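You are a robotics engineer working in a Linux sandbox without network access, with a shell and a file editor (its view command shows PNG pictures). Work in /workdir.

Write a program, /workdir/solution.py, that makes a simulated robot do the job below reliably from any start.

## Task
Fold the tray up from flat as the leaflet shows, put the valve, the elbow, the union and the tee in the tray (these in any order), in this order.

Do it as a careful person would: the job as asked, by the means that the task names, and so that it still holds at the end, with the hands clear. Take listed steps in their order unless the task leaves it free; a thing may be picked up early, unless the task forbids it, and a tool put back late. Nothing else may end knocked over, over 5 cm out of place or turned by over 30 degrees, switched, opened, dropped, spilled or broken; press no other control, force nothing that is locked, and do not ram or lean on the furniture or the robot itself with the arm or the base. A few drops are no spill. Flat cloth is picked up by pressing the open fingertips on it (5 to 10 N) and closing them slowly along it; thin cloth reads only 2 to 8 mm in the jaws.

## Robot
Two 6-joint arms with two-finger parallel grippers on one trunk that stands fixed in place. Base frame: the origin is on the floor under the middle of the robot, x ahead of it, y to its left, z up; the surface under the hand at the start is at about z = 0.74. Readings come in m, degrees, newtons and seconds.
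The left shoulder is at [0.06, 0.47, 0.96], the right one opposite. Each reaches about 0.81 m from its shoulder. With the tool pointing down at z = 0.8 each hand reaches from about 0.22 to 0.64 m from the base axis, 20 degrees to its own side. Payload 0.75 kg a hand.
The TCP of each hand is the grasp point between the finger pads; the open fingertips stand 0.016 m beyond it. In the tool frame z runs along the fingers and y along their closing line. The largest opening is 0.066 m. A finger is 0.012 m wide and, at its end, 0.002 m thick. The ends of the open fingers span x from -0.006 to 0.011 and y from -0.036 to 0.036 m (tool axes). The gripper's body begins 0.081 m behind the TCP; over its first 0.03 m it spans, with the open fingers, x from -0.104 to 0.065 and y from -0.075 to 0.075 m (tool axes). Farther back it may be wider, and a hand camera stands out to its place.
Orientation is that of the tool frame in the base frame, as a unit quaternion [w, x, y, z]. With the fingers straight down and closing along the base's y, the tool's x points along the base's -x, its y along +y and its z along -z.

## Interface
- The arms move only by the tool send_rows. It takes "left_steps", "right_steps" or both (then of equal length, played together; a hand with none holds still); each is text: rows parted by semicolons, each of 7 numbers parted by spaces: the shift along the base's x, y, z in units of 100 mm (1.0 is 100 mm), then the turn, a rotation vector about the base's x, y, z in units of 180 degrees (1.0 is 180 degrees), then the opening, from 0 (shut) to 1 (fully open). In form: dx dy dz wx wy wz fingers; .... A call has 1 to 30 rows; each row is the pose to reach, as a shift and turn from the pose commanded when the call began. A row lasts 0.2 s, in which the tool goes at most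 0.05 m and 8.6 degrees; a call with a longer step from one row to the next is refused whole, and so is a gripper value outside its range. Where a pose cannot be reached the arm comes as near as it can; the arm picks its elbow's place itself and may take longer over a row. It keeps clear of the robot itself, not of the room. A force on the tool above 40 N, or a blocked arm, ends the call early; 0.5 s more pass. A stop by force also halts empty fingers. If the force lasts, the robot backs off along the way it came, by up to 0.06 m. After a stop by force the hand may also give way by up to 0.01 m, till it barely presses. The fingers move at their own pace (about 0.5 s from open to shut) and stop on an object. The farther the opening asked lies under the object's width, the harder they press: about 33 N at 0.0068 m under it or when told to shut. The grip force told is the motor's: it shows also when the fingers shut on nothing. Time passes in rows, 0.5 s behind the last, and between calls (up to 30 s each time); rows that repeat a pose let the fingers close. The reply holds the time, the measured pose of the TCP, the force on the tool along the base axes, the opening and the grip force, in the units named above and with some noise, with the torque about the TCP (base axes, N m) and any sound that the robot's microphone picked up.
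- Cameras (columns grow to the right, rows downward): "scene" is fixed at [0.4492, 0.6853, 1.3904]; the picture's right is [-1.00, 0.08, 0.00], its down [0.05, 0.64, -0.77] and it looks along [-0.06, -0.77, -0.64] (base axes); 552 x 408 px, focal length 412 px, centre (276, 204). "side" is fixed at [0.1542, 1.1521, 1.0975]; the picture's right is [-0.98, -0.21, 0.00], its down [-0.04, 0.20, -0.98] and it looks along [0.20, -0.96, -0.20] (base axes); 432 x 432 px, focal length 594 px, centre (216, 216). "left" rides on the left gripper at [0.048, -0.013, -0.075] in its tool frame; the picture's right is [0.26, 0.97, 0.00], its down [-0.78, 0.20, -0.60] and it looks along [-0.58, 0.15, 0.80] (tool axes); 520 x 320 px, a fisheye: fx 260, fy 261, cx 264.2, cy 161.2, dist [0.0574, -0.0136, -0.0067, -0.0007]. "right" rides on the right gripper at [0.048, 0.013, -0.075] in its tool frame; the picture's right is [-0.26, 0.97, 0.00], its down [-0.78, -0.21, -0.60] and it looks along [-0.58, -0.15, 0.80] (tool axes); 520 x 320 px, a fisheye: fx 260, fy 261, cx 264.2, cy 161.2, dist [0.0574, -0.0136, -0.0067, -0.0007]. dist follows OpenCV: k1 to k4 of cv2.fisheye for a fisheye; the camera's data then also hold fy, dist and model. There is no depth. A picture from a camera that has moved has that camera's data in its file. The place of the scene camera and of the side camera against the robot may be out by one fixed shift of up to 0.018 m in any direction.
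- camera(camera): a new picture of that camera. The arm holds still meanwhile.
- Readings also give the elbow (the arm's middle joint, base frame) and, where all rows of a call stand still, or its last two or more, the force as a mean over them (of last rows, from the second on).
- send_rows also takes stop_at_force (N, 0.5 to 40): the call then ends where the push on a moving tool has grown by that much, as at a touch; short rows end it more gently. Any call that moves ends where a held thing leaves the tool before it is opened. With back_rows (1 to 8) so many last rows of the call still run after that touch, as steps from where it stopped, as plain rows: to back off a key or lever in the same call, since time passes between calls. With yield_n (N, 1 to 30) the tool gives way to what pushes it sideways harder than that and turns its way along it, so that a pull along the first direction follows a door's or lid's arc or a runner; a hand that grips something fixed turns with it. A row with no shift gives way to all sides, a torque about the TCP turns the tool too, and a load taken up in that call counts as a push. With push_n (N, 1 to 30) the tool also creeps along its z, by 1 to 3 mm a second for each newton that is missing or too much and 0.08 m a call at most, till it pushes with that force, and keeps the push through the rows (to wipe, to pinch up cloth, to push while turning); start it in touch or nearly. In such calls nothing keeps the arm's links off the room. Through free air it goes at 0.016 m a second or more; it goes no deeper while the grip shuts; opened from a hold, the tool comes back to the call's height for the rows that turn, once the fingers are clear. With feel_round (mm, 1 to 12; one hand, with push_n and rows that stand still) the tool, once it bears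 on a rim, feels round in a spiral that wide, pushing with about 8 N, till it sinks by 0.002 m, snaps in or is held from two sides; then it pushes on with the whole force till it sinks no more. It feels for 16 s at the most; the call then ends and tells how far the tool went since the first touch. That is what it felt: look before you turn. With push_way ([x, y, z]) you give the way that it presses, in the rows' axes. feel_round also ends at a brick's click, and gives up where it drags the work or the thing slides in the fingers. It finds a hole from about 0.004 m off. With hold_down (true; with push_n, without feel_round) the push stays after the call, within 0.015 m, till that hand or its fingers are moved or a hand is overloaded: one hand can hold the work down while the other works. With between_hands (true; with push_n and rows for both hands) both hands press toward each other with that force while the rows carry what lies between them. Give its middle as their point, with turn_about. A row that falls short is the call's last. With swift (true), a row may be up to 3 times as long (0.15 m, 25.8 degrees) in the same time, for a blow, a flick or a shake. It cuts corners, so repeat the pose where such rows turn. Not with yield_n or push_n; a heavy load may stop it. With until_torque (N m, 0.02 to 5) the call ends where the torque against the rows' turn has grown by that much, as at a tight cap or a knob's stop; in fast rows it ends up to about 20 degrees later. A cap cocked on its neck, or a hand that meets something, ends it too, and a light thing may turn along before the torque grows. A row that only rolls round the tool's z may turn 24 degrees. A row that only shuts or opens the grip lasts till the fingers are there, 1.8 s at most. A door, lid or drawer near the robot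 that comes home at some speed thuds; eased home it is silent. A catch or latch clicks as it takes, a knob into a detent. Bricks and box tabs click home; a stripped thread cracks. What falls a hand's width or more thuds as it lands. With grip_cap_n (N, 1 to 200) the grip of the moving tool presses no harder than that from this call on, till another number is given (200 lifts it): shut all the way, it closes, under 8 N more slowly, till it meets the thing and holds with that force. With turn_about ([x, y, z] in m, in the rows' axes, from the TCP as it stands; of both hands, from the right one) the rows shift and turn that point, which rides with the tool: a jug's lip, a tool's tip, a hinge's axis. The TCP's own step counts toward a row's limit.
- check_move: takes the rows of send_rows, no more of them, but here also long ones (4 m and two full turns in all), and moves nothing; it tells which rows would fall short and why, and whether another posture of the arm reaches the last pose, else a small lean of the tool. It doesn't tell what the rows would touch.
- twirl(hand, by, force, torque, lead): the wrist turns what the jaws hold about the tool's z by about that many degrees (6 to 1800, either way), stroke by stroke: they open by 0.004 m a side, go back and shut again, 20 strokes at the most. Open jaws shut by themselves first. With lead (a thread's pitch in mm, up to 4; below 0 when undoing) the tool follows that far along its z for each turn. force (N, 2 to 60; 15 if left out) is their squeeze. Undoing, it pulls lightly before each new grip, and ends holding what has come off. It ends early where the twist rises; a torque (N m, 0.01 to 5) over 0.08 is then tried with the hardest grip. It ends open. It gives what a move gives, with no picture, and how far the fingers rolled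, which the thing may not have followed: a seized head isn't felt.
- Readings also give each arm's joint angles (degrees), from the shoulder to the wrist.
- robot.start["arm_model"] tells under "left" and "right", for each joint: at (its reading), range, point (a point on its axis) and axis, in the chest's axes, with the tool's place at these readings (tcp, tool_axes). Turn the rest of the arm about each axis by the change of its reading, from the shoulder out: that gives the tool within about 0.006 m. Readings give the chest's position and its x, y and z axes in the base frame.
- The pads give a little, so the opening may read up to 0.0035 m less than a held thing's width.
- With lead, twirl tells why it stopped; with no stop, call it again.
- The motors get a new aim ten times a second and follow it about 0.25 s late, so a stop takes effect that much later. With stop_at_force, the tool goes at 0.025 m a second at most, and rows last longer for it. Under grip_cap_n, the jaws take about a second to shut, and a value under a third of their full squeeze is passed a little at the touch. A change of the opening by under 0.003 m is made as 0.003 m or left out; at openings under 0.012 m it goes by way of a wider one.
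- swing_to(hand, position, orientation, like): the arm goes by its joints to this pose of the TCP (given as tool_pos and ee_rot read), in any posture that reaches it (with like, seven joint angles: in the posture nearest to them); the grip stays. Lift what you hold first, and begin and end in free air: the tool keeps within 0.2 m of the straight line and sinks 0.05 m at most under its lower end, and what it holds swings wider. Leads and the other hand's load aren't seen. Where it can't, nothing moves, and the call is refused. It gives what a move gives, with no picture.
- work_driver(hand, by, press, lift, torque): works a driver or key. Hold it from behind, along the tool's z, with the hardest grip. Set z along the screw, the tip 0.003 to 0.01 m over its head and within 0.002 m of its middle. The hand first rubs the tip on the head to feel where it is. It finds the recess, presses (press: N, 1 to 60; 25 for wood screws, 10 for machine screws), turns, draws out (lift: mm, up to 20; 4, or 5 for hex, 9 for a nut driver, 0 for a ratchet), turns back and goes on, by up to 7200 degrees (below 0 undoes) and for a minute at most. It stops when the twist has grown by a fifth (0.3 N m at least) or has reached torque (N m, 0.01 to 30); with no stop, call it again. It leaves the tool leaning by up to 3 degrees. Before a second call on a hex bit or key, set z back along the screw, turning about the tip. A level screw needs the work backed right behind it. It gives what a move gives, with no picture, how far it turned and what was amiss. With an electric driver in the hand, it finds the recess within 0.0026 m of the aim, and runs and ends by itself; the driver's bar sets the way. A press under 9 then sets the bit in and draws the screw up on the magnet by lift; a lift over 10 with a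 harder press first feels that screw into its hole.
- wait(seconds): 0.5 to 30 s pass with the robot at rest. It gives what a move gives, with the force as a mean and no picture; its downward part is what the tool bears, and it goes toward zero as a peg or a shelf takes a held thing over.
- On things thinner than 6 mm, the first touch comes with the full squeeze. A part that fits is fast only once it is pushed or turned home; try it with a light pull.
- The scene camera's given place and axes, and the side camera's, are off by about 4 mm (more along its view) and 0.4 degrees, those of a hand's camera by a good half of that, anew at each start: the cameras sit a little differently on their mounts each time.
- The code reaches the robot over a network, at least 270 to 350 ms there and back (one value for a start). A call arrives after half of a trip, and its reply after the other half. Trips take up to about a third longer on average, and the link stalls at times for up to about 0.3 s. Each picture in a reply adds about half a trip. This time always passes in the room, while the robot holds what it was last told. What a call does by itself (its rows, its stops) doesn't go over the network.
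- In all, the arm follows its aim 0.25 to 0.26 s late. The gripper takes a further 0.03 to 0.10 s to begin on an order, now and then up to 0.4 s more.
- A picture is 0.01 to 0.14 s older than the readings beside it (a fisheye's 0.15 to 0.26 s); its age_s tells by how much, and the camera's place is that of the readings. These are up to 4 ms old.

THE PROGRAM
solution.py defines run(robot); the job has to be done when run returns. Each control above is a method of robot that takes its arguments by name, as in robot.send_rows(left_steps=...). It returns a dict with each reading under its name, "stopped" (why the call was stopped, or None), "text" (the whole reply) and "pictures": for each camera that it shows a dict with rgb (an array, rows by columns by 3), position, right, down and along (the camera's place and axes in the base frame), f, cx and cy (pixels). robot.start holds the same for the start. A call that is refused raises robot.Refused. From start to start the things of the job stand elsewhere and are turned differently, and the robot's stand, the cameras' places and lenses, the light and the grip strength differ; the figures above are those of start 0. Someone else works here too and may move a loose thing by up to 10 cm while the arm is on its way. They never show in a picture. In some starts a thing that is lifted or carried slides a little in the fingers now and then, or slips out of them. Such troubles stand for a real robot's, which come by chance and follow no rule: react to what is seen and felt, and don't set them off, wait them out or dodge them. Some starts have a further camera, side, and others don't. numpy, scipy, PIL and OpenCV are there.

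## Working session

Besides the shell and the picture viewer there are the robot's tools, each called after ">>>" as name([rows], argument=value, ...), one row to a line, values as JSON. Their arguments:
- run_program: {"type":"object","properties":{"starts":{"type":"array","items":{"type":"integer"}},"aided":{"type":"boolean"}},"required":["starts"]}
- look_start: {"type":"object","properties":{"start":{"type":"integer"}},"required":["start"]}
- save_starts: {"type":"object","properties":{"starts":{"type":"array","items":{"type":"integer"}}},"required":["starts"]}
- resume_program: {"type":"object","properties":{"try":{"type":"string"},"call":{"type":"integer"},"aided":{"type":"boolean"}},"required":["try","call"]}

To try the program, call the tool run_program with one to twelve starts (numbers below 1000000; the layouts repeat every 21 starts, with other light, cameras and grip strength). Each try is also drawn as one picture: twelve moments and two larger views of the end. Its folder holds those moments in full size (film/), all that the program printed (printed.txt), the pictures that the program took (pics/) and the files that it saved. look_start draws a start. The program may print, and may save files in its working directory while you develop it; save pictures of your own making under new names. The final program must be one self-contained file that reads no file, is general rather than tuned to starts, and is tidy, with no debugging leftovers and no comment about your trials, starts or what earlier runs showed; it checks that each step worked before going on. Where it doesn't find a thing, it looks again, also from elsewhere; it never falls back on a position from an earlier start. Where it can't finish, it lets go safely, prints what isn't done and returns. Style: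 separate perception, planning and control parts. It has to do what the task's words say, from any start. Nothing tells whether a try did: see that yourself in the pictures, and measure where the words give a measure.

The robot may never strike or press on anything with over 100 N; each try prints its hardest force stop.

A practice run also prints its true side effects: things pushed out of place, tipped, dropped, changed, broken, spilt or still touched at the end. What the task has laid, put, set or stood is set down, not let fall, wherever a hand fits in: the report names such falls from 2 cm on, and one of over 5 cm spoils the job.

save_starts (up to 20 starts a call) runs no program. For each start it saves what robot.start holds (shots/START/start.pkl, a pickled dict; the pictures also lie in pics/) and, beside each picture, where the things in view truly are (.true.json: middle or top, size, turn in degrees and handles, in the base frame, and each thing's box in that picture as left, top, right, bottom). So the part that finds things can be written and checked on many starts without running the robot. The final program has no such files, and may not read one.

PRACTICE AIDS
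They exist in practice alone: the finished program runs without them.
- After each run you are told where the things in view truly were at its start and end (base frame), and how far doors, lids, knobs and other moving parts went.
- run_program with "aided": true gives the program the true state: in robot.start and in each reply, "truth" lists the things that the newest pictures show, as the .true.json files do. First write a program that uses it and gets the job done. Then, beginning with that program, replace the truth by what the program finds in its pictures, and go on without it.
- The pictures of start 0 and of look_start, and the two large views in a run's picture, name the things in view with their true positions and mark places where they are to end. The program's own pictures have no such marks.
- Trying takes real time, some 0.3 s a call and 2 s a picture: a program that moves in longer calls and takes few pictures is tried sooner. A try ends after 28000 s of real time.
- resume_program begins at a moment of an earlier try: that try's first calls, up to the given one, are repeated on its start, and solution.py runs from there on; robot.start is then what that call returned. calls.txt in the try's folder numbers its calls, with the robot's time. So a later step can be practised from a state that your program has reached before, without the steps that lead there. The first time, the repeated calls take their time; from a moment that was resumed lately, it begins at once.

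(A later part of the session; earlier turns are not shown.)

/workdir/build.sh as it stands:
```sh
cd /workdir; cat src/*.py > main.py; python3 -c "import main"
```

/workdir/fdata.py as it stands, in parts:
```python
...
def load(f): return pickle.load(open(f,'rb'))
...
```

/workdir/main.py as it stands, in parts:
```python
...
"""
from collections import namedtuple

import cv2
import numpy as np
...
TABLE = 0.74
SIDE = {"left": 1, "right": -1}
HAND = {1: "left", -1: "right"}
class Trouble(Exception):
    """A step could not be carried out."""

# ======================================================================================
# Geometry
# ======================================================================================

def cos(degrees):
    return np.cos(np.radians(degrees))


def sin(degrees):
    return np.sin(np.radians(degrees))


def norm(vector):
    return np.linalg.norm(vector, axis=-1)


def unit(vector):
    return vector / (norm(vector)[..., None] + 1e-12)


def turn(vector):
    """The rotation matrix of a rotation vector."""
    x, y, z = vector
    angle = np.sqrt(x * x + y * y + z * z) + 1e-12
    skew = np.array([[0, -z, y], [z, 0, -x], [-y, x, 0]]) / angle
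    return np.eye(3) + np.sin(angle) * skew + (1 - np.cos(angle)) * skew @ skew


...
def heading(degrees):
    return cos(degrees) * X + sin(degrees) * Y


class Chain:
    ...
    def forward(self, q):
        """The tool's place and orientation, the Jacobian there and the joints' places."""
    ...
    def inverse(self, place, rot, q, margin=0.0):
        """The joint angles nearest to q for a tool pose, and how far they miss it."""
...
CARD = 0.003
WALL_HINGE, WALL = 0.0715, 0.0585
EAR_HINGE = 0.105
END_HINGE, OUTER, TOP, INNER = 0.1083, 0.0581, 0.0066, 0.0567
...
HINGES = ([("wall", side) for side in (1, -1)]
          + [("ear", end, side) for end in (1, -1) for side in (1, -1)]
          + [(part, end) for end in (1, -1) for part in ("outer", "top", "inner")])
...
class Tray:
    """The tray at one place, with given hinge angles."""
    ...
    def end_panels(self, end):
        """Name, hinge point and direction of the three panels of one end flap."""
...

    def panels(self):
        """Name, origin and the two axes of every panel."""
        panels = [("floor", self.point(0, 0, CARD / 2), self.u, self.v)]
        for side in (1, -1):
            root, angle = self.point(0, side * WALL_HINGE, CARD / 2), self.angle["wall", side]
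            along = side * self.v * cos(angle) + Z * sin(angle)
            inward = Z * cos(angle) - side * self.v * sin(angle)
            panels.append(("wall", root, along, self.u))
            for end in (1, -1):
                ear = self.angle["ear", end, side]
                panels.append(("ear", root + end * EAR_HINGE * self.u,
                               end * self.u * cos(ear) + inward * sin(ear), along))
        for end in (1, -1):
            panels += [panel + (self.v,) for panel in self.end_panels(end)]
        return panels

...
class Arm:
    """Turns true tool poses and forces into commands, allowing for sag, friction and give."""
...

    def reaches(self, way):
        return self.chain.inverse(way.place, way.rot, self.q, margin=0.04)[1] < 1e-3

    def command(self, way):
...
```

View /workdir/v/a.png

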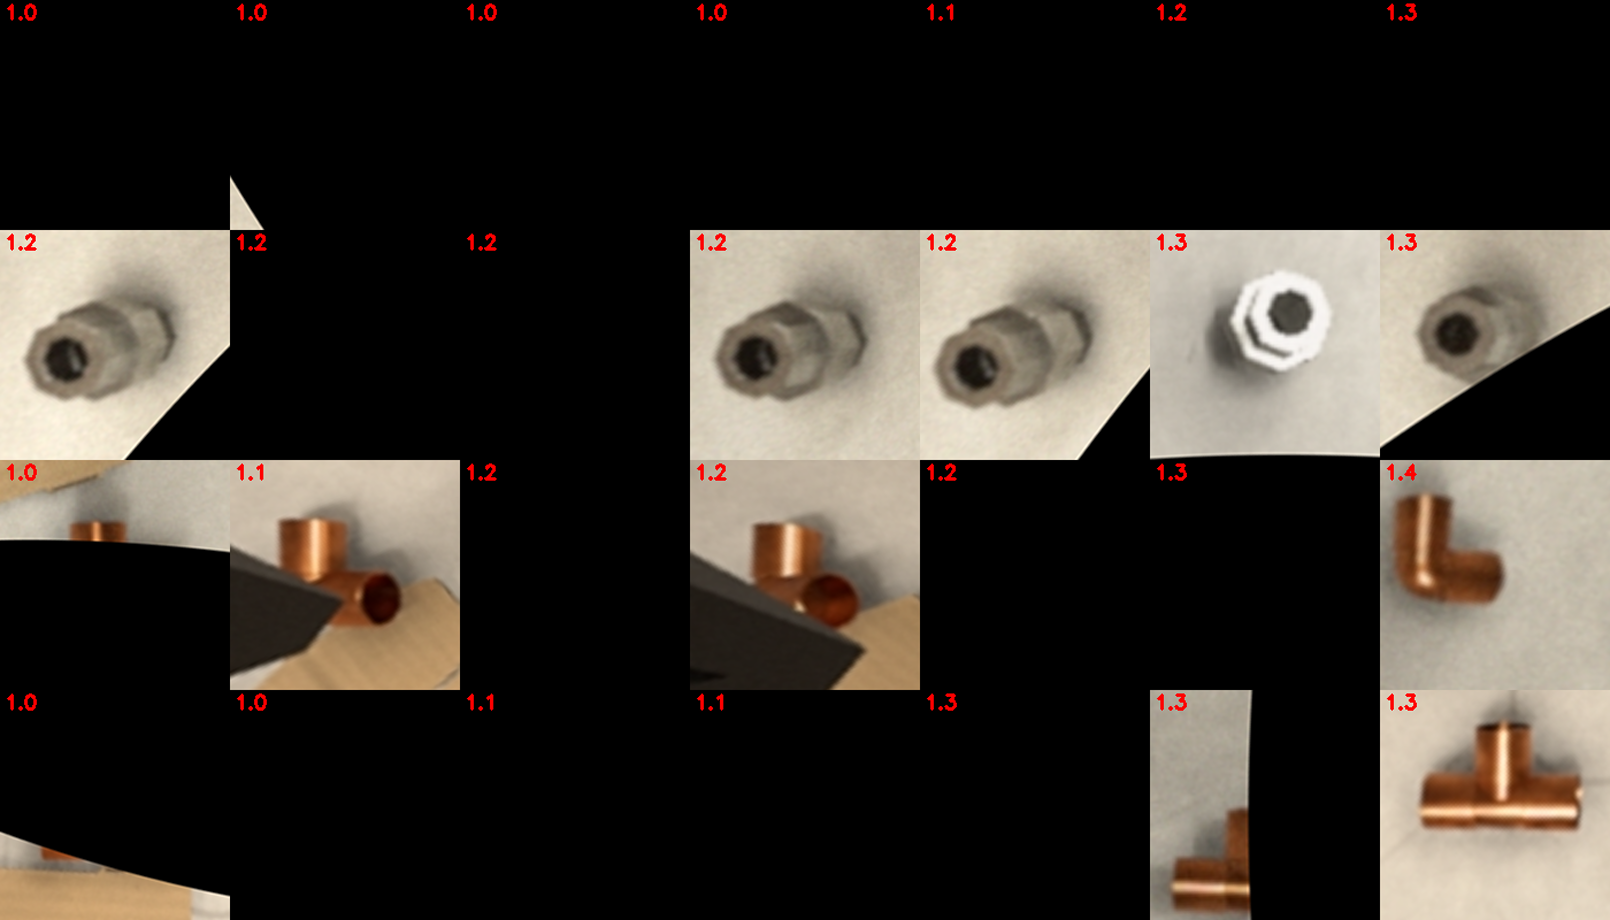

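```bash
cd /workdir && cp -r src src_v1 && cat > src/3_plan.py <<'EOF'

# ======================================================================================
# Planning: hand poses
# ======================================================================================

TIP, JAW = 0.016, 0.033
NO_FORCE = np.zeros(3)

# A pose of the tool, its opening, and the force that it is to exert there.
Way = namedtuple("Way", "place rot grip force", defaults=(NO_FORCE,))


def upright(camera_side):
    """Fingers straight down, with the hand's camera on the given side."""
    return np.column_stack([camera_side, np.cross(-Z, camera_side), -Z])


def leaning(rot, *leans):
    """The orientation after tipping the hand toward each (level direction, angle) in turn."""
    for direction, angle in leans:
        rot = turn(np.cross(Z, direction) * np.radians(angle)) @ rot
    return rot


def crosswise(tray, end, lean, roll=0):
    """Jaws closing across the tray; the hand leans toward that end, and by roll toward +v."""
    return leaning(upright(end * tray.u), (end * tray.u, lean), (tray.v, roll))


def lengthwise(tray, end, lean):
    """Jaws closing along the tray; the hand leans toward that end."""
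    return leaning(upright(-tray.v), (end * tray.u, lean))


def fingertip_at(point, rot, finger=None, force=NO_FORCE, grip=1.0):
    """The shut fingertips at a point, or the tip of the open finger that lies toward `finger`."""
    grip = 0.0 if finger is None else grip
    across = grip and grip * JAW * np.sign(rot[:, 1] @ finger)
    rise = 0.006 * abs(rot[2, 0]) + 0.002 * abs(rot[2, 1])
    return Way(point + rise * Z - rot @ [0, across, TIP], rot, grip, force)


def shifted(way, shift, force=NO_FORCE):
    return way._replace(place=way.place + shift, force=force)


def raised(way, height):
    return shifted(way, height * Z)


def over_to(now, way, height=0.11):
    """A path that leads up, over and down."""
    level = max(TABLE + TIP + height, min(now.place[2], way.place[2]))
    return [raised(now, max(0, level - now.place[2])), raised(way, max(0, level - way.place[2])), way]


def lookout(tray, end, height=0.17):
    """A pose from which the hand's camera sees the tray along its length."""
    return fingertip_at(tray.point(end * 0.20, 0, height), crosswise(tray, end, 0))._replace(grip=1.0)


def survey_pose(end, x, y, grip):
    """A high pose from which the hand's camera sees the table from one side."""
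    return Way(np.array([x, end * y, TABLE + 0.27]), upright(end * Y), grip)


def toward_shoulder(arm, point):
    return unit((arm.chain.points[0] - point) * [1, 1, 0])


# ======================================================================================
# Planning: folding
# ======================================================================================

# One hand holds the tray down while the other goes to `ready` and then through its strokes.
Fold = namedtuple("Fold", "holder hold worker ready strokes")
Stroke = namedtuple("Stroke", "path step dwell", defaults=(0.012, 0))


def arc(outward, angle):
    """The radial and the onward direction of a panel that has risen from `outward`."""
    return outward * cos(angle) + Z * sin(angle), Z * cos(angle) - outward * sin(angle)


def work_place(table_edge):
    """Where both hands can fold the blank, with its near edge still on the table."""
    return Tray(np.clip(table_edge + 0.15, 0.41, 0.465), 0, 15)


def slide_places(start, goal):
    shares = np.linspace(0, 1, 7)[:, None]
    first, last = (np.r_[tray.middle[:2], tray.yaw] for tray in (start, goal))
    return [Tray(*place) for place in first + shares * (last - first)]


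def slide_path(arm, start, goal):
    """Fingertips pressed on one end of the flat blank, as it is slid from start to goal."""
    for u, v, lean in product((0.125, 0.08, 0.19, 0.04), (0, -0.05), (25, 38)):
        path = []
        for tray in slide_places(start, goal):
            point = tray.point(SIDE[arm.name] * u, v, CARD)
            back = toward_shoulder(arm, point)
            path.append(fingertip_at(point, leaning(upright(back), (back, lean)), force=-8 * Z))
        if arm.reaches(raised(path[0], 0.11), path[0], path[-1]):
            return path
    raise Trouble(f"the {arm.name} hand cannot reach the blank")


def floor_hold(tray, end, u, v, lean, force):
    return fingertip_at(tray.point(end * u, end * v, CARD), lengthwise(tray, end, lean), force=-force * Z)


def edge_lift(hinge, outward, radius, angles, rots, squeezes, torque):
    """A fingertip meets a card edge on the table and carries it round a hinge by friction."""
    path = []
    for angle, rot, squeeze in zip(angles, rots, squeezes):
        radial, onward = arc(outward, angle)
        bend = torque / radius * min(1.0, angle / 20)
        path.append(fingertip_at(hinge + radius * radial, rot, outward, bend * onward - squeeze * radial))
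    beside = shifted(path[0], 0.008 * outward, -2 * Z)
    return [raised(beside, 0), beside, path[0]._replace(force=path[0].force - 3 * Z)], path


def crease_wall(tray, side):
    """Hold one long wall flat and lift the blank by its other edge, so that the crease gives."""
    outward, other = -side * tray.v, tray.angle["wall", -side]
    hold = fingertip_at(tray.point(side * 0.005, side * 0.09, CARD), crosswise(tray, side, 35, side * 10), force=-22 * Z)
    angles = np.r_[0, 1, 2.5, 5:51:5]
    lean, roll = (0, 20) if side > 0 else (25, 12)
    rots = [crosswise(tray, -side, lean, -side * (roll - 0.4 * angle)) for angle in angles]
    squeezes = np.full(len(angles), 8.0) if other > WALL_STARTED else 14 - angles / 12
    meet, lift = edge_lift(tray.point(-side * 0.005, side * WALL_HINGE, 0), outward,
                           2 * WALL_HINGE + WALL * cos(other), angles, rots, squeezes, 0.4)
    lower = [lift[-3], lift[-6]._replace(force=lift[-6].force / 2), shifted(lift[-6], 0.025 * outward)]
    return Fold(HAND[side], hold, HAND[-side], raised(meet[0], 0.015),
                [Stroke(meet, 0.008), Stroke(lift[:4], 0.004), Stroke(lift[4:], 0.008, 4), Stroke(lower)])


def raise_wall(tray, side):
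    """Go under a long wall's edge and press the wall far over, so that it springs back upright."""
    outward, first = side * tray.v, min(tray.angle["wall", side], 60)
    rot, hinge = crosswise(tray, side, 28, side * 12), tray.point(side * 0.025, side * WALL_HINGE, CARD / 2)
    under = min(0.016, WALL * sin(first) - 0.002)
    path = []
    for angle in np.linspace(first, 72, 6):
        radial, onward = arc(outward, angle)
        force = 5 * min(1, (angle - first) / 20) * onward - 7 * min(1, (75 - angle) / 40) * radial
        tip = hinge + WALL * radial - CARD * onward - under * arc(outward, 74)[0] - 0.003 * Z
        path.append(fingertip_at(tip, rot, outward, force))
    press = []
    for angle, force in zip((84, 98, 112, 126, 140, 140), (5, 5, 5, 5, 6, 15)):
        radial, onward = arc(outward, angle)
        press.append(fingertip_at(hinge + 0.044 * radial - CARD * onward, rot, outward, force * onward))
    beside = fingertip_at(hinge + (WALL + 0.01) * outward, rot, outward)
    leave = [raised(way, 0) for way in press[3::-1]] + [fingertip_at(hinge + 0.035 * outward + 0.05 * Z, rot, outward)]
    return Fold(HAND[-side], floor_hold(tray, -side, 0.015, 0.012, 30, 21), HAND[side], raised(beside, 0.015),
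                [Stroke([beside] + path, 0.008), Stroke(press, 0.012, 25), Stroke(leave)])


def shut_reach(rot, direction, depth):
    """How far the shut fingers stand out along a direction, from their tip up to `depth` above it."""
    reach = 0
    for (x, flare), y in product(((0.006, 0.43), (-0.006, -0.34)), (1, -1)):
        corner, edge = rot @ [x, 0.002 * y, 0], rot @ [flare, 0.4 * y, -1]
        reach = max(reach, corner @ direction, (corner + edge * (depth - corner[2]) / edge[2]) @ direction)
    return reach


def fold_ears(tray, end, sides):
    """The shut fingers push each ear far round its hinge, so that it springs back nearly square."""
    rot, depth, strokes = lengthwise(tray, end, 20), 0.02, []
    for side in sides:
        along, inward = arc(side * tray.v, tray.angle["wall", side])
        hinge = tray.point(end * EAR_HINGE, side * WALL_HINGE, CARD / 2) + 0.053 * along - depth * Z
        path = []
        for angle in np.linspace(min(tray.angle["ear", end, side], 30) - 20, 132, 12):
            radial = end * tray.u * cos(angle) + inward * sin(angle)
            onward = inward * cos(angle) - end * tray.u * sin(angle)
            tip = hinge + 0.044 * radial - (shut_reach(rot, onward, depth) + CARD / 2) * onward
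            path.append(fingertip_at(tip, rot, force=2 * onward * (len(path) > 1)))
        back = [raised(way, 0) for way in path[-2:6:-1]]
        strokes += [Stroke([raised(path[0], 0.05), path[0]], 0.03), Stroke(path, 0.015, 8),
                    Stroke(back + [raised(back[-1], 0.05)], 0.02)]
    return Fold(HAND[-end], floor_hold(tray, -end, 0.02, 0, 25, 14), HAND[end], strokes[0].path[0], strokes)


def crease_flap(tray, end):
    """Bend up the free end of a flap, so that it keeps clear of the table."""
    angles = np.r_[0, 2, 5, 10:66:5]
    rots = [lengthwise(tray, end, 22 + 0.1 * angle) for angle in angles]
    meet, lift = edge_lift(tray.point(end * 0.171, 0, 0), end * tray.u, 0.059, angles, rots, 14 - angles / 10, 0.05)
    return Fold(HAND[-end], floor_hold(tray, -end, 0.04, 0, 20, 21), HAND[end], raised(meet[0], 0.015),
                [Stroke(meet, 0.008), Stroke(lift, 0.004, 3), Stroke([raised(lift[-1], 0.03)])])


def raise_flap(tray, end):
    """Stand the inner wall up, pinch it and draw the outer wall up by it."""
    outward, rot, hinge = end * tray.u, lengthwise(tray, end, 28), tray.point(end * 0.171, 0, 0.002)
    first = min(50, np.degrees(np.arcsin(min(1, tray.flap_height(end) / 0.059))))
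    under = min(0.016, 0.059 * sin(first) - 0.002)
    stand = [fingertip_at(hinge + 0.069 * outward, rot, outward)]
    for angle in np.linspace(first, 66, 6):
        radial = arc(outward, angle)[0]
        stand.append(fingertip_at(hinge + 0.059 * radial - under * arc(outward, 66)[0] - 0.002 * Z, rot, outward, -6 * radial))
    pull = []
    for outer, inner in zip(np.linspace(10, 88, 9), np.linspace(62, 102, 9)):
        radial, onward = arc(outward, outer)
        pinch = tray.point(end * END_HINGE, 0, CARD / 2) + 0.061 * radial + 0.036 * arc(outward, inner)[0]
        pull.append(fingertip_at(pinch, lengthwise(tray, end, max(90 - inner, 0)), force=(outer - 10) / 30 * onward))
    loose = raised(pull[4], 0)._replace(grip=1.0)
    return Fold(HAND[-end], floor_hold(tray, -end, 0.04, 0, 20, 21), HAND[end], raised(stand[0], 0.015),
                [Stroke(stand, 0.008), Stroke(pull[:1] * 4, 0.008), Stroke(pull, 0.01, 5),
                 Stroke([raised(pull[4], 0), loose, loose, raised(loose, 0.05)], 0.03)])


# The inner fingertip (u, z), the outer fingertip (u, z), both in mm, and the force along u and z.
ROLL_OVER = [
    ((205, 80), (267, 57), (0, 0)),
    ((130, 90), (192, 67), (-1, 0)),
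    ((100, 98), (162, 75), (-2, 0)),
    ((80, 90), (142, 67), (-2, -2)),
    ((66, 70), (128, 47), (-1, -3)),
    ((66, 56), (123, 40), (0, -4)),
    ((69, 42), (118, 34), (0, -4)),
    ((76, 28), (115, 25), (0, -4)),
    ((88, 19), (113, 19), (0, -2)),
    ((105, 18), (105, 18), (0, 0)),
]


def roll_flap(tray, end):
    """One finger rolls the inner wall over and down; then both pinch it home against the outer wall."""
    path, outward = [], end * tray.u
    for inner, outer, (along, up) in ROLL_OVER:
        across, drop = outer[0] - inner[0], inner[1] - outer[1]
        rot = lengthwise(tray, end, np.degrees(np.arctan2(drop, across)))
        path.append(fingertip_at(tray.point(end * inner[0] / 1000, 0, inner[1] / 1000), rot, -outward,
                                 along * outward + up * Z, min(1.0, np.hypot(across, drop) / 66)))
    loose = path[-1]._replace(grip=0.6)
    return Fold(HAND[-end], floor_hold(tray, -end, 0.04, 0, 20, 21), HAND[end], raised(path[0], 0.05),
                [Stroke(path[:2], 0.03), Stroke(path[2:5], 0.012), Stroke(path[5:7], 0.006), Stroke(path[7:9], 0.006),
                 Stroke(path[-1:] * 4, 0.006, 1), Stroke([loose] * 3 + [raised(loose, 0.07)], 0.03)])


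# ======================================================================================
# Planning: moving the fittings
# ======================================================================================

Grasp = namedtuple("Grasp", "hand pick put")


def in_the_way(fitting, blank, goal):
    """Whether the sliding blank or the folding hands would meet the fitting."""
    def distance(tray):
        return norm((tray.rim().points - fitting.place)[:, :2]).min()
    return distance(goal) < 0.10 or min(map(distance, slide_places(blank, goal))) < 0.065


def picks(arm, fitting, leans):
    """The reachable ways to take a fitting, the most comfortable first, each with its camera side."""
    kind = FITTINGS[fitting.kind]
    back = toward_shoulder(arm, fitting.place)
    easy = unit(back - X)
    options = [(fitting.yaw + angle + half, offset) for angle, offset in kind.grips for half in (0, 180)]
    options = [option for option in options if heading(option[0]) @ easy > -0.3]
    for lean, (yaw, offset) in product(leans, sorted(options, key=lambda option: -heading(option[0]) @ easy)):
        rot = leaning(upright(heading(yaw)), (heading(yaw) if lean <= 12 else back, lean))
        middle = fitting.point(*offset, kind.grip_height)
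        pick = Way(middle - 0.008 * rot[:, 2], rot, 1.0)
        if arm.reaches(pick, hover(pick)):
            yield pick, yaw


def hover(pick):
    return shifted(pick, -0.085 * pick.rot[:, 2])


def carried(fitting, pick, place, angle):
    """The hand's pose once the fitting has been turned by an angle and set down at a place."""
    rot = turn(np.radians(angle) * Z)
    return Way(place + rot @ (pick.place - fitting.place), rot @ pick.rot, 0.0)


def by_nearness(arms, point):
    return sorted(arms, key=lambda arm: norm(arm.chain.points[0] - point))


def into_tray(arms, fitting, tray, corners):
    """A grasp that puts the fitting into one of the free corners, with that corner; or None."""
    for arm in by_nearness(arms, fitting.place):
        for end, side in sorted(corners, key=lambda corner: (-corner[0] * SIDE[arm.name], -corner[1])):
            place = tray.point(end * 0.042, side * FITTINGS[fitting.kind].slot, CARD)
            for pick, yaw in picks(arm, fitting, (0, 12)):
                put = carried(fitting, pick, place, tray.yaw + 180 - yaw)
                if arm.reaches(put, raised(put, 0.08)):
                    return Grasp(arm.name, pick, put), (end, side)
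    return None


def aside(arms, fitting, spots):
    """A grasp that puts the fitting down on the nearest of the free spots."""
    for arm in by_nearness(arms, fitting.place):
        own = [spot for spot in spots if spot[1] * SIDE[arm.name] > 0]
        for pick, _ in picks(arm, fitting, (0, 12, 24, 34)):
            for spot in sorted(own, key=lambda spot: norm(spot - fitting.place))[:6]:
                put = carried(fitting, pick, spot, 0)
                if arm.reaches(put, raised(put, 0.08)):
                    return Grasp(arm.name, pick, put)
    raise Trouble(f"the {fitting.kind} is out of reach")


def side_spots(table_edge, goal, others):
    """Places beside the work where a fitting would be in the way of nothing."""
    spots = [np.array([x, y, TABLE]) for x in np.arange(max(table_edge + 0.06, 0.3), 0.5, 0.025)
             for y in np.r_[-0.52:-0.3:0.025, 0.32:0.53:0.025]]
    rim = goal.rim().points
    return [spot for spot in spots
            if norm(rim - spot).min() > 0.125 and all(norm(other.place - spot) > 0.115 for other in others)]
EOF
python3 - <<'EOF'
p='/workdir/src/0_base.py';s=open(p).read()
s=s.replace("from collections import namedtuple\n","from collections import namedtuple\nfrom itertools import product\n")
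s=s.replace('''    def panels(self):''','''    def flap_height(self, end):
        """How high the free edge of an end flap stands."""
        _, root, along = self.end_panels(end)[-1]
        return (root + INNER * along)[2] - TABLE

    def panels(self):''')
s=s.replace('''EAR_HINGE = 0.105''','''WALL_STARTED = 9
EAR_HINGE = 0.105''')
s+='''

# ======================================================================================
# The fittings as sets of cylinders
# ======================================================================================

# parts: the two ends and the radius of each cylinder, in mm. grips: the direction of the finger's
# breadth and the point gripped. slot: how far from the tray's middle line the fitting is put.
Kind = namedtuple("Kind", "metal parts grips grip_height width slot")
FITTINGS = {
    "valve": Kind("brass", [((-27, 0, 15), (27, 0, 15), 14), ((0, 0, 15), (0, 0, 42), 7)],
                  [(0, (0, 0))], 0.015, 0.031, 0.036),
    "union": Kind("steel", [((0, 0, 0), (0, 0, 43), 16), ((0, 0, 14), (0, 0, 29), 20)],
                  [(angle, (0, 0)) for angle in (0, 45, 90, 135)], 0.022, 0.038, 0.036),
    "elbow": Kind("copper", [((-14, -10.5, 12), (22.5, -10.5, 12), 12), ((-10.5, -14, 12), (-10.5, 22.5, 12), 12)],
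                  [(0, (-0.007, 0)), (90, (0, -0.007))], 0.013, 0.045, 0.036),
    "tee": Kind("copper", [((-33, -10.5, 12), (33, -10.5, 12), 12), ((0, -10.5, 12), (0, 22.5, 12), 12)],
                [(0, (0, 0))], 0.013, 0.045, 0.029),
}


class Fitting(namedtuple("Fitting", "kind place yaw score")):
    """A fitting as seen: the place is that of its foot, and the score tells how well it matched."""

    def point(self, x, y, z):
        return self.place + x * heading(self.yaw) + y * heading(self.yaw + 90) + z * Z
'''
open(p,'w').write(s)
p='/workdir/src/4_control.py';s=open(p).read()
s=s.replace('''    def reaches(self, way):
        return self.chain.inverse(way.place, way.rot, self.q, margin=0.04)[1] < 1e-3
''','''    def reaches(self, *ways):
        return all(self.chain.inverse(way.place, way.rot, self.chain.zero, margin=0.08)[1] < 1e-3 for way in ways)
''')
open(p,'w').write(s)
EOF
cat > src/5_job.py <<'EOF'
EOF
sh build.sh; cat > reach.py <<'EOF'
import pickle,numpy as np,sys
from main import *
st=pickle.load(open('shots/0/start.pkl','rb'))
def check(fold):
    out=[]
    for hand,ways in((fold.holder,[raised(fold.hold,0.11),fold.hold]),(fold.worker,[raised(fold.ready,max(0,TABLE+.126-fold.ready.place[2])),fold.ready]+[w for s in fold.strokes for w in s.path])):
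        A=Arm(hand,st);q=A.q;m=99;j=None
        for i,w in enumerate(ways):
            q,miss=A.chain.inverse(w.place,w.rot,q)
            J=A.chain.forward(q)[2];qq=q+A.GIVE*(J[:3].T@w.force)
            mar=np.degrees(np.minimum(qq-A.chain.limits[:,0],A.chain.limits[:,1]-qq))
            v=-miss*1e3 if miss>1e-3 else mar.min()
            if v<m:m,j=v,(mar.argmin(),i)
        out.append('%s %4.0f j%d@%-2d'%(hand[0],m,*j))
    return ' '.join(out)
def T(x,y,yaw,**k):
    t=Tray(x,y,yaw)
    for h in HINGES: t.angle[h]=k.get(h[0],0)
    return t
for x,y,yaw in[(0.395,0.01,11),(0.41,0,15),(0.425,-0.01,19),(0.465,0,15),(0.475,-0.01,11),(0.475,0.01,19)]:
    print(x,y,yaw)
    for name,f in[('cw',lambda s:crease_wall(T(x,y,yaw,wall=0 if s>0 else 15),s)),('rw',lambda s:raise_wall(T(x,y,yaw,wall=15),s)),('ear',lambda s:fold_ears(T(x,y,yaw,wall=87,ear=-15),s,(1,-1))),('cf',lambda s:crease_flap(T(x,y,yaw),s)),('rf',lambda s:raise_flap(T(x,y,yaw,inner=25),s)),('roll',lambda s:roll_flap(T(x,y,yaw),s))]:
        print('  %-4s'%name,check(f(1)),'|',check(f(-1)))
EOF
python3 reach.py; python3 -c "
import pickle,numpy as np
for s in (0,1,5,30): 
    st=pickle.load(open(f'/workdir/shots/{s}/start.pkl','rb'));print(st['chest position'],st['arm_model']['left']['point'][0],st['arm_model']['left']['at'],st['arm_model']['left']['range'] if s==0 else '')"
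```

```text
0.395 0.01 11
  cw   l   12 j1@1  r   21 j1@17 | r   30 j1@1  l    9 j1@3 
  rw   r   19 j1@1  l   13 j1@2  | l   24 j1@1  r   30 j1@14
  ear  r   18 j1@1  l   30 j1@3  | l   25 j1@1  r    9 j1@3 
  cf   r   19 j1@1  l   46 j1@4  | l   26 j1@1  r   33 j1@4 
  rf   r   19 j1@1  l   38 j1@21 | l   26 j1@1  r   31 j1@21
  roll r   19 j1@1  l   30 j1@10 | l   26 j1@1  r   23 j1@10
0.41 0 15
  cw   l   11 j1@1  r   21 j1@17 | r   29 j1@1  l    7 j1@3 
  rw   r   17 j1@1  l   12 j1@2  | l   22 j1@1  r   29 j1@14
  ear  r   17 j1@1  l   30 j1@3  | l   23 j1@1  r  -36 j1@4 
  cf   r   17 j1@1  l   45 j1@4  | l   23 j1@1  r   29 j1@4 
  rf   r   17 j1@1  l   36 j1@21 | l   23 j1@1  r   29 j1@21
  roll r   17 j1@1  l   28 j1@10 | l   23 j1@1  r   21 j1@10
0.425 -0.01 19
  cw   l   10 j1@1  r   21 j1@17 | r   29 j1@1  l    5 j1@3 
  rw   r   15 j1@1  l   11 j1@2  | l   20 j1@1  r   27 j1@14
  ear  r   14 j1@1  l   29 j1@3  | l   21 j1@1  r -376 j1@23
  cf   r   14 j1@1  l   45 j1@4  | l   21 j1@1  r   25 j1@4 
  rf   r   14 j1@1  l   33 j1@21 | l   21 j1@1  r   25 j1@2 
  roll r   14 j1@1  l   25 j1@10 | l   21 j1@1  r   19 j1@10
0.465 0 15
  cw   l   -0 j1@1  r -122 j1@20 | r   25 j1@1  l -174 j1@3 
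  rw   r    9 j1@1  l  -37 j1@2  | l   15 j1@1  r   22 j1@14
  ear  r    8 j1@1  l   21 j1@3  | l   17 j1@1  r -143 j1@4 
  cf   r    8 j1@1  l   40 j1@4  | l   17 j1@1  r   21 j1@4 
  rf   r    8 j1@1  l   28 j1@21 | l   17 j1@1  r   18 j1@21
  roll r    8 j1@1  l   21 j1@10 | l   17 j1@1  r   12 j1@10
0.475 -0.01 11
  cw   l -178 j1@1  r -121 j1@20 | r   25 j1@1  l -184 j1@2 
  rw   r   11 j1@1  l -163 j1@2  | l   12 j1@1  r   23 j1@14
  ear  r    9 j1@1  l   14 j1@3  | l   13 j1@1  r -139 j1@4 
  cf   r    9 j1@1  l   36 j1@4  | l   13 j1@1  r   24 j1@4 
  rf   r    9 j1@1  l   24 j1@21 | l   13 j1@1  r   20 j1@21
  roll r    9 j1@1  l   17 j1@10 | l   13 j1@1  r   13 j1@10
0.475 0.01 19
  cw   l    2 j1@1  r  -21 j1@17 | r   22 j1@1  l  -88 j1@1 
  rw   r    4 j1@1  l    2 j1@2  | l   16 j1@1  r   18 j1@14
  ear  r    1 j1@1  l   23 j1@3  | l   17 j1@1  r -303 j1@23
  cf   r    1 j1@1  l   41 j1@4  | l   18 j1@1  r   15 j1@4 
  rf   r    1 j1@1  l   29 j1@21 | l   18 j1@1  r   10 j1@21
  roll r    1 j1@1  l   21 j1@10 | l   18 j1@1  r    5 j1@10
[0.0, -0.0, 0.9599] [0.06, 0.47, -0.048] [52.43, 19.6, 0.0, 76.89, 0.01, 84.81, 52.13] [[-175.0, 175.0], [-104.0, 70.0], [0.0, 0.0], [2.0, 178.0], [-175.0, 175.0], [-105.0, 126.0], [-175.0, 175.0]]
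[0.0003, 0.0, 0.9601] [0.06, 0.47, -0.048] [53.64, 25.02, 0.0, 68.94, 0.02, 87.4, 53.3] 
[-0.0001, 0.0, 0.9601] [0.06, 0.47, -0.048] [37.93, -3.41, 0.0, 95.18, 0.12, 89.43, 37.81] 
[0.0003, 0.0, 0.96] [0.06, 0.47, -0.0481] [55.63, 35.95, 0.0, 43.33, 0.16, 102.12, 55.35] 
```

```bash
cd /workdir; ls; wc -l src/*.py src_v1/*.py; cat src/0_base.py
```

```text
__pycache__
build.sh
common.py
dev.sh
exp.py
fdata.py
harness.py
ikstudy.py
jerr.py
jfit.py
jfit2.py
jfit3.py
last.sh
lib.py
main.py
mont.py
ov.py
pics
reach.py
runs
shots
show.py
solution.py
src
src_v1
start0
t1.py
v
vis.py
  227 src/0_base.py
  249 src/1_see.py
  318 src/3_plan.py
  156 src/4_control.py
    0 src/5_job.py
  194 src_v1/0_base.py
  249 src_v1/1_see.py
  137 src_v1/3_plan.py
  156 src_v1/4_control.py
  213 src_v1/5_job.py
 1899 total
"""Fold the van stock tray up from flat, then put the four pipe fittings into it.

Lengths are in metres and forces in newtons. Joint angles are in radians, all other angles in
degrees. The tray's own axes are u (along it, toward the left arm), v (away from the robot) and z.
"""
from collections import namedtuple
from itertools import product

import cv2
import numpy as np
from scipy.ndimage import map_coordinates
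from scipy.spatial.transform import Rotation

X, Y, Z = np.eye(3)
TABLE = 0.74
SIDE = {"left": 1, "right": -1}
HAND = {1: "left", -1: "right"}


class Trouble(Exception):
    """A step could not be carried out."""


# ======================================================================================
# Geometry
# ======================================================================================

def cos(degrees):
    return np.cos(np.radians(degrees))


def sin(degrees):
    return np.sin(np.radians(degrees))


def norm(vector):
    return np.linalg.norm(vector, axis=-1)


def unit(vector):
    return vector / (norm(vector)[..., None] + 1e-12)


def turn(vector):
    """The rotation matrix of a rotation vector."""
    x, y, z = vector
    angle = np.sqrt(x * x + y * y + z * z) + 1e-12
    skew = np.array([[0, -z, y], [z, 0, -x], [-y, x, 0]]) / angle
    return np.eye(3) + np.sin(angle) * skew + (1 - np.cos(angle)) * skew @ skew


def turn_vector(matrix):
    return Rotation.from_matrix(matrix).as_rotvec()


def nearest_rotation(matrix):
    left, _, right = np.linalg.svd(matrix)
    return left @ right


def heading(degrees):
    return cos(degrees) * X + sin(degrees) * Y


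class Chain:
    """The kinematics of one arm."""

    JOINTS = [0, 1, 3, 4, 5, 6]

    def __init__(self, model, chest):
        self.zero = np.radians(model["at"])[self.JOINTS]
        self.limits = np.radians(model["range"])[self.JOINTS]
        self.points = np.array(model["point"])[self.JOINTS] + chest
        self.axes = unit(np.array(model["axis"])[self.JOINTS])
        self.tcp = np.array(model["tcp"]) + chest
        self.tool = nearest_rotation(np.array(model["tool_axes"]).T)

    def forward(self, q):
        """The tool's place and orientation, the Jacobian there and the joints' places."""
        rot, shift, points, axes = np.eye(3), np.zeros(3), [], []
        for point, axis, angle in zip(self.points, self.axes, q - self.zero):
            points.append(rot @ point + shift)
            axes.append(rot @ axis)
            rot = rot @ turn(axis * angle)
            shift = points[-1] - rot @ point
        place, points, axes = rot @ self.tcp + shift, np.array(points), np.array(axes)
        return place, rot @ self.tool, np.vstack([np.cross(axes, place - points).T, axes.T]), points

    def inverse(self, place, rot, q, margin=0.0):
        """The joint angles nearest to q for a tool pose, and how far they miss it."""
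        weight = np.array([1, 1, 1, 0.2, 0.2, 0.2])
        for _ in range(80):
            now, now_rot, jacobian, _ = self.forward(q)
            error = weight * np.r_[place - now, turn_vector(rot @ now_rot.T)]
            if norm(error) < 5e-5:
                break
            jacobian = jacobian * weight[:, None]
            step = jacobian.T @ np.linalg.solve(jacobian @ jacobian.T + 1e-4 * np.eye(6), error)
            q = q + step * min(1.0, 0.3 / np.abs(step).max())
            q = np.clip(q, self.limits[:, 0] + margin, self.limits[:, 1] - margin)
        return q, norm(error)


# ======================================================================================
# The tray as a set of hinged panels
# ======================================================================================

CARD = 0.003
WALL_HINGE, WALL = 0.0715, 0.0585
WALL_STARTED = 9
EAR_HINGE = 0.105
END_HINGE, OUTER, TOP, INNER = 0.1083, 0.0581, 0.0066, 0.0567

PANEL_CORNERS_MM = {
    "floor": [(-108.3, -71.5), (108.3, -71.5), (108.3, 71.5), (-108.3, 71.5)],
    "wall": [(0, -105), (58.5, -105), (58.5, 105), (0, 105)],
    "ear": [(0, 3.5), (64, 4), (67, 6.5), (67, 40.5), (44, 53), (0, 57)],
    "outer": [(0, -71.5), (58.1, -71.5), (58.1, 71.5), (0, 71.5)],
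    "top": [(0, -68.5), (6.6, -68.5), (6.6, 68.5), (0, 68.5)],
    "inner": [(0, -68.5), (56.7, -66.5), (56.7, -50), (59.7, -48), (59.7, -27), (56.7, -25),
              (56.7, 25), (59.7, 27), (59.7, 48), (56.7, 50), (56.7, 66.5), (0, 68.5)],
}
HINGES = ([("wall", side) for side in (1, -1)]
          + [("ear", end, side) for end in (1, -1) for side in (1, -1)]
          + [(part, end) for end in (1, -1) for part in ("outer", "top", "inner")])

Rim = namedtuple("Rim", "points outward normal plain panel")


def panel_rim(corners_mm, spacing=0.008):
    """Points along a panel's rim, their outward ways, and whether they lie on a plain stretch."""
    corners = np.array(corners_mm) / 1000
    points, outward, plain = [], [], []
    for start, end in zip(corners, np.roll(corners, -1, axis=0)):
        length, along = norm(end - start), unit(end - start)
        count = max(1, round(length / spacing))
        for share in np.r_[0, (np.arange(count) + 0.5) / count]:
            points.append(start + share * (end - start))
            outward.append([along[1], -along[0]])
            plain.append(share > 0 and length > 0.01)
    return np.array(points), np.array(outward), np.array(plain)


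PANEL_RIMS = {name: panel_rim(corners) for name, corners in PANEL_CORNERS_MM.items()}


class Tray:
    """The tray at one place, with given hinge angles."""

    def __init__(self, x, y, yaw, angles=None):
        self.middle, self.yaw = np.array([x, y, TABLE]), yaw
        self.u, self.v = heading(yaw + 90), heading(yaw)
        self.angle = dict(zip(HINGES, np.zeros(len(HINGES)) if angles is None else angles))

    def point(self, u, v, z):
        return self.middle + u * self.u + v * self.v + z * Z

    def local(self, point):
        return (point - self.middle) @ np.array([self.u, self.v, Z]).T

    def end_panels(self, end):
        """Name, hinge point and direction of the three panels of one end flap."""
        panels, root, angle = [], self.point(end * END_HINGE, 0, CARD / 2), 0
        for name, length in (("outer", OUTER), ("top", TOP), ("inner", INNER)):
            angle += self.angle[name, end]
            along = end * self.u * cos(angle) + Z * sin(angle)
            panels.append((name, root, along))
            root = root + length * along
        return panels

    def flap_height(self, end):
        """How high the free edge of an end flap stands."""
        _, root, along = self.end_panels(end)[-1]
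        return (root + INNER * along)[2] - TABLE

    def panels(self):
        """Name, origin and the two axes of every panel."""
        panels = [("floor", self.point(0, 0, CARD / 2), self.u, self.v)]
        for side in (1, -1):
            root, angle = self.point(0, side * WALL_HINGE, CARD / 2), self.angle["wall", side]
            along = side * self.v * cos(angle) + Z * sin(angle)
            inward = Z * cos(angle) - side * self.v * sin(angle)
            panels.append(("wall", root, along, self.u))
            for end in (1, -1):
                ear = self.angle["ear", end, side]
                panels.append(("ear", root + end * EAR_HINGE * self.u,
                               end * self.u * cos(ear) + inward * sin(ear), along))
        for end in (1, -1):
            panels += [panel + (self.v,) for panel in self.end_panels(end)]
        return panels

    def rim(self):
        parts = []
        for index, (name, origin, first, second) in enumerate(self.panels()):
            points, outward, plain = PANEL_RIMS[name]
            axes = np.array([first, second])
            parts.append((origin + points @ axes, outward @ axes,
                          np.tile(np.cross(first, second), (len(plain), 1)),
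                          plain, np.full(len(plain), index)))
        return Rim(*map(np.concatenate, zip(*parts)))



# ======================================================================================
# The fittings as sets of cylinders
# ======================================================================================

# parts: the two ends and the radius of each cylinder, in mm. grips: the direction of the finger's
# breadth and the point gripped. slot: how far from the tray's middle line the fitting is put.
Kind = namedtuple("Kind", "metal parts grips grip_height width slot")
FITTINGS = {
    "valve": Kind("brass", [((-27, 0, 15), (27, 0, 15), 14), ((0, 0, 15), (0, 0, 42), 7)],
                  [(0, (0, 0))], 0.015, 0.031, 0.036),
    "union": Kind("steel", [((0, 0, 0), (0, 0, 43), 16), ((0, 0, 14), (0, 0, 29), 20)],
                  [(angle, (0, 0)) for angle in (0, 45, 90, 135)], 0.022, 0.038, 0.036),
    "elbow": Kind("copper", [((-14, -10.5, 12), (22.5, -10.5, 12), 12), ((-10.5, -14, 12), (-10.5, 22.5, 12), 12)],
                  [(0, (-0.007, 0)), (90, (0, -0.007))], 0.013, 0.045, 0.036),
    "tee": Kind("copper", [((-33, -10.5, 12), (33, -10.5, 12), 12), ((0, -10.5, 12), (0, 22.5, 12), 12)],
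                [(0, (0, 0))], 0.013, 0.045, 0.029),
}


class Fitting(namedtuple("Fitting", "kind place yaw score")):
    """A fitting as seen: the place is that of its foot, and the score tells how well it matched."""

    def point(self, x, y, z):
        return self.place + x * heading(self.yaw) + y * heading(self.yaw + 90) + z * Z
```

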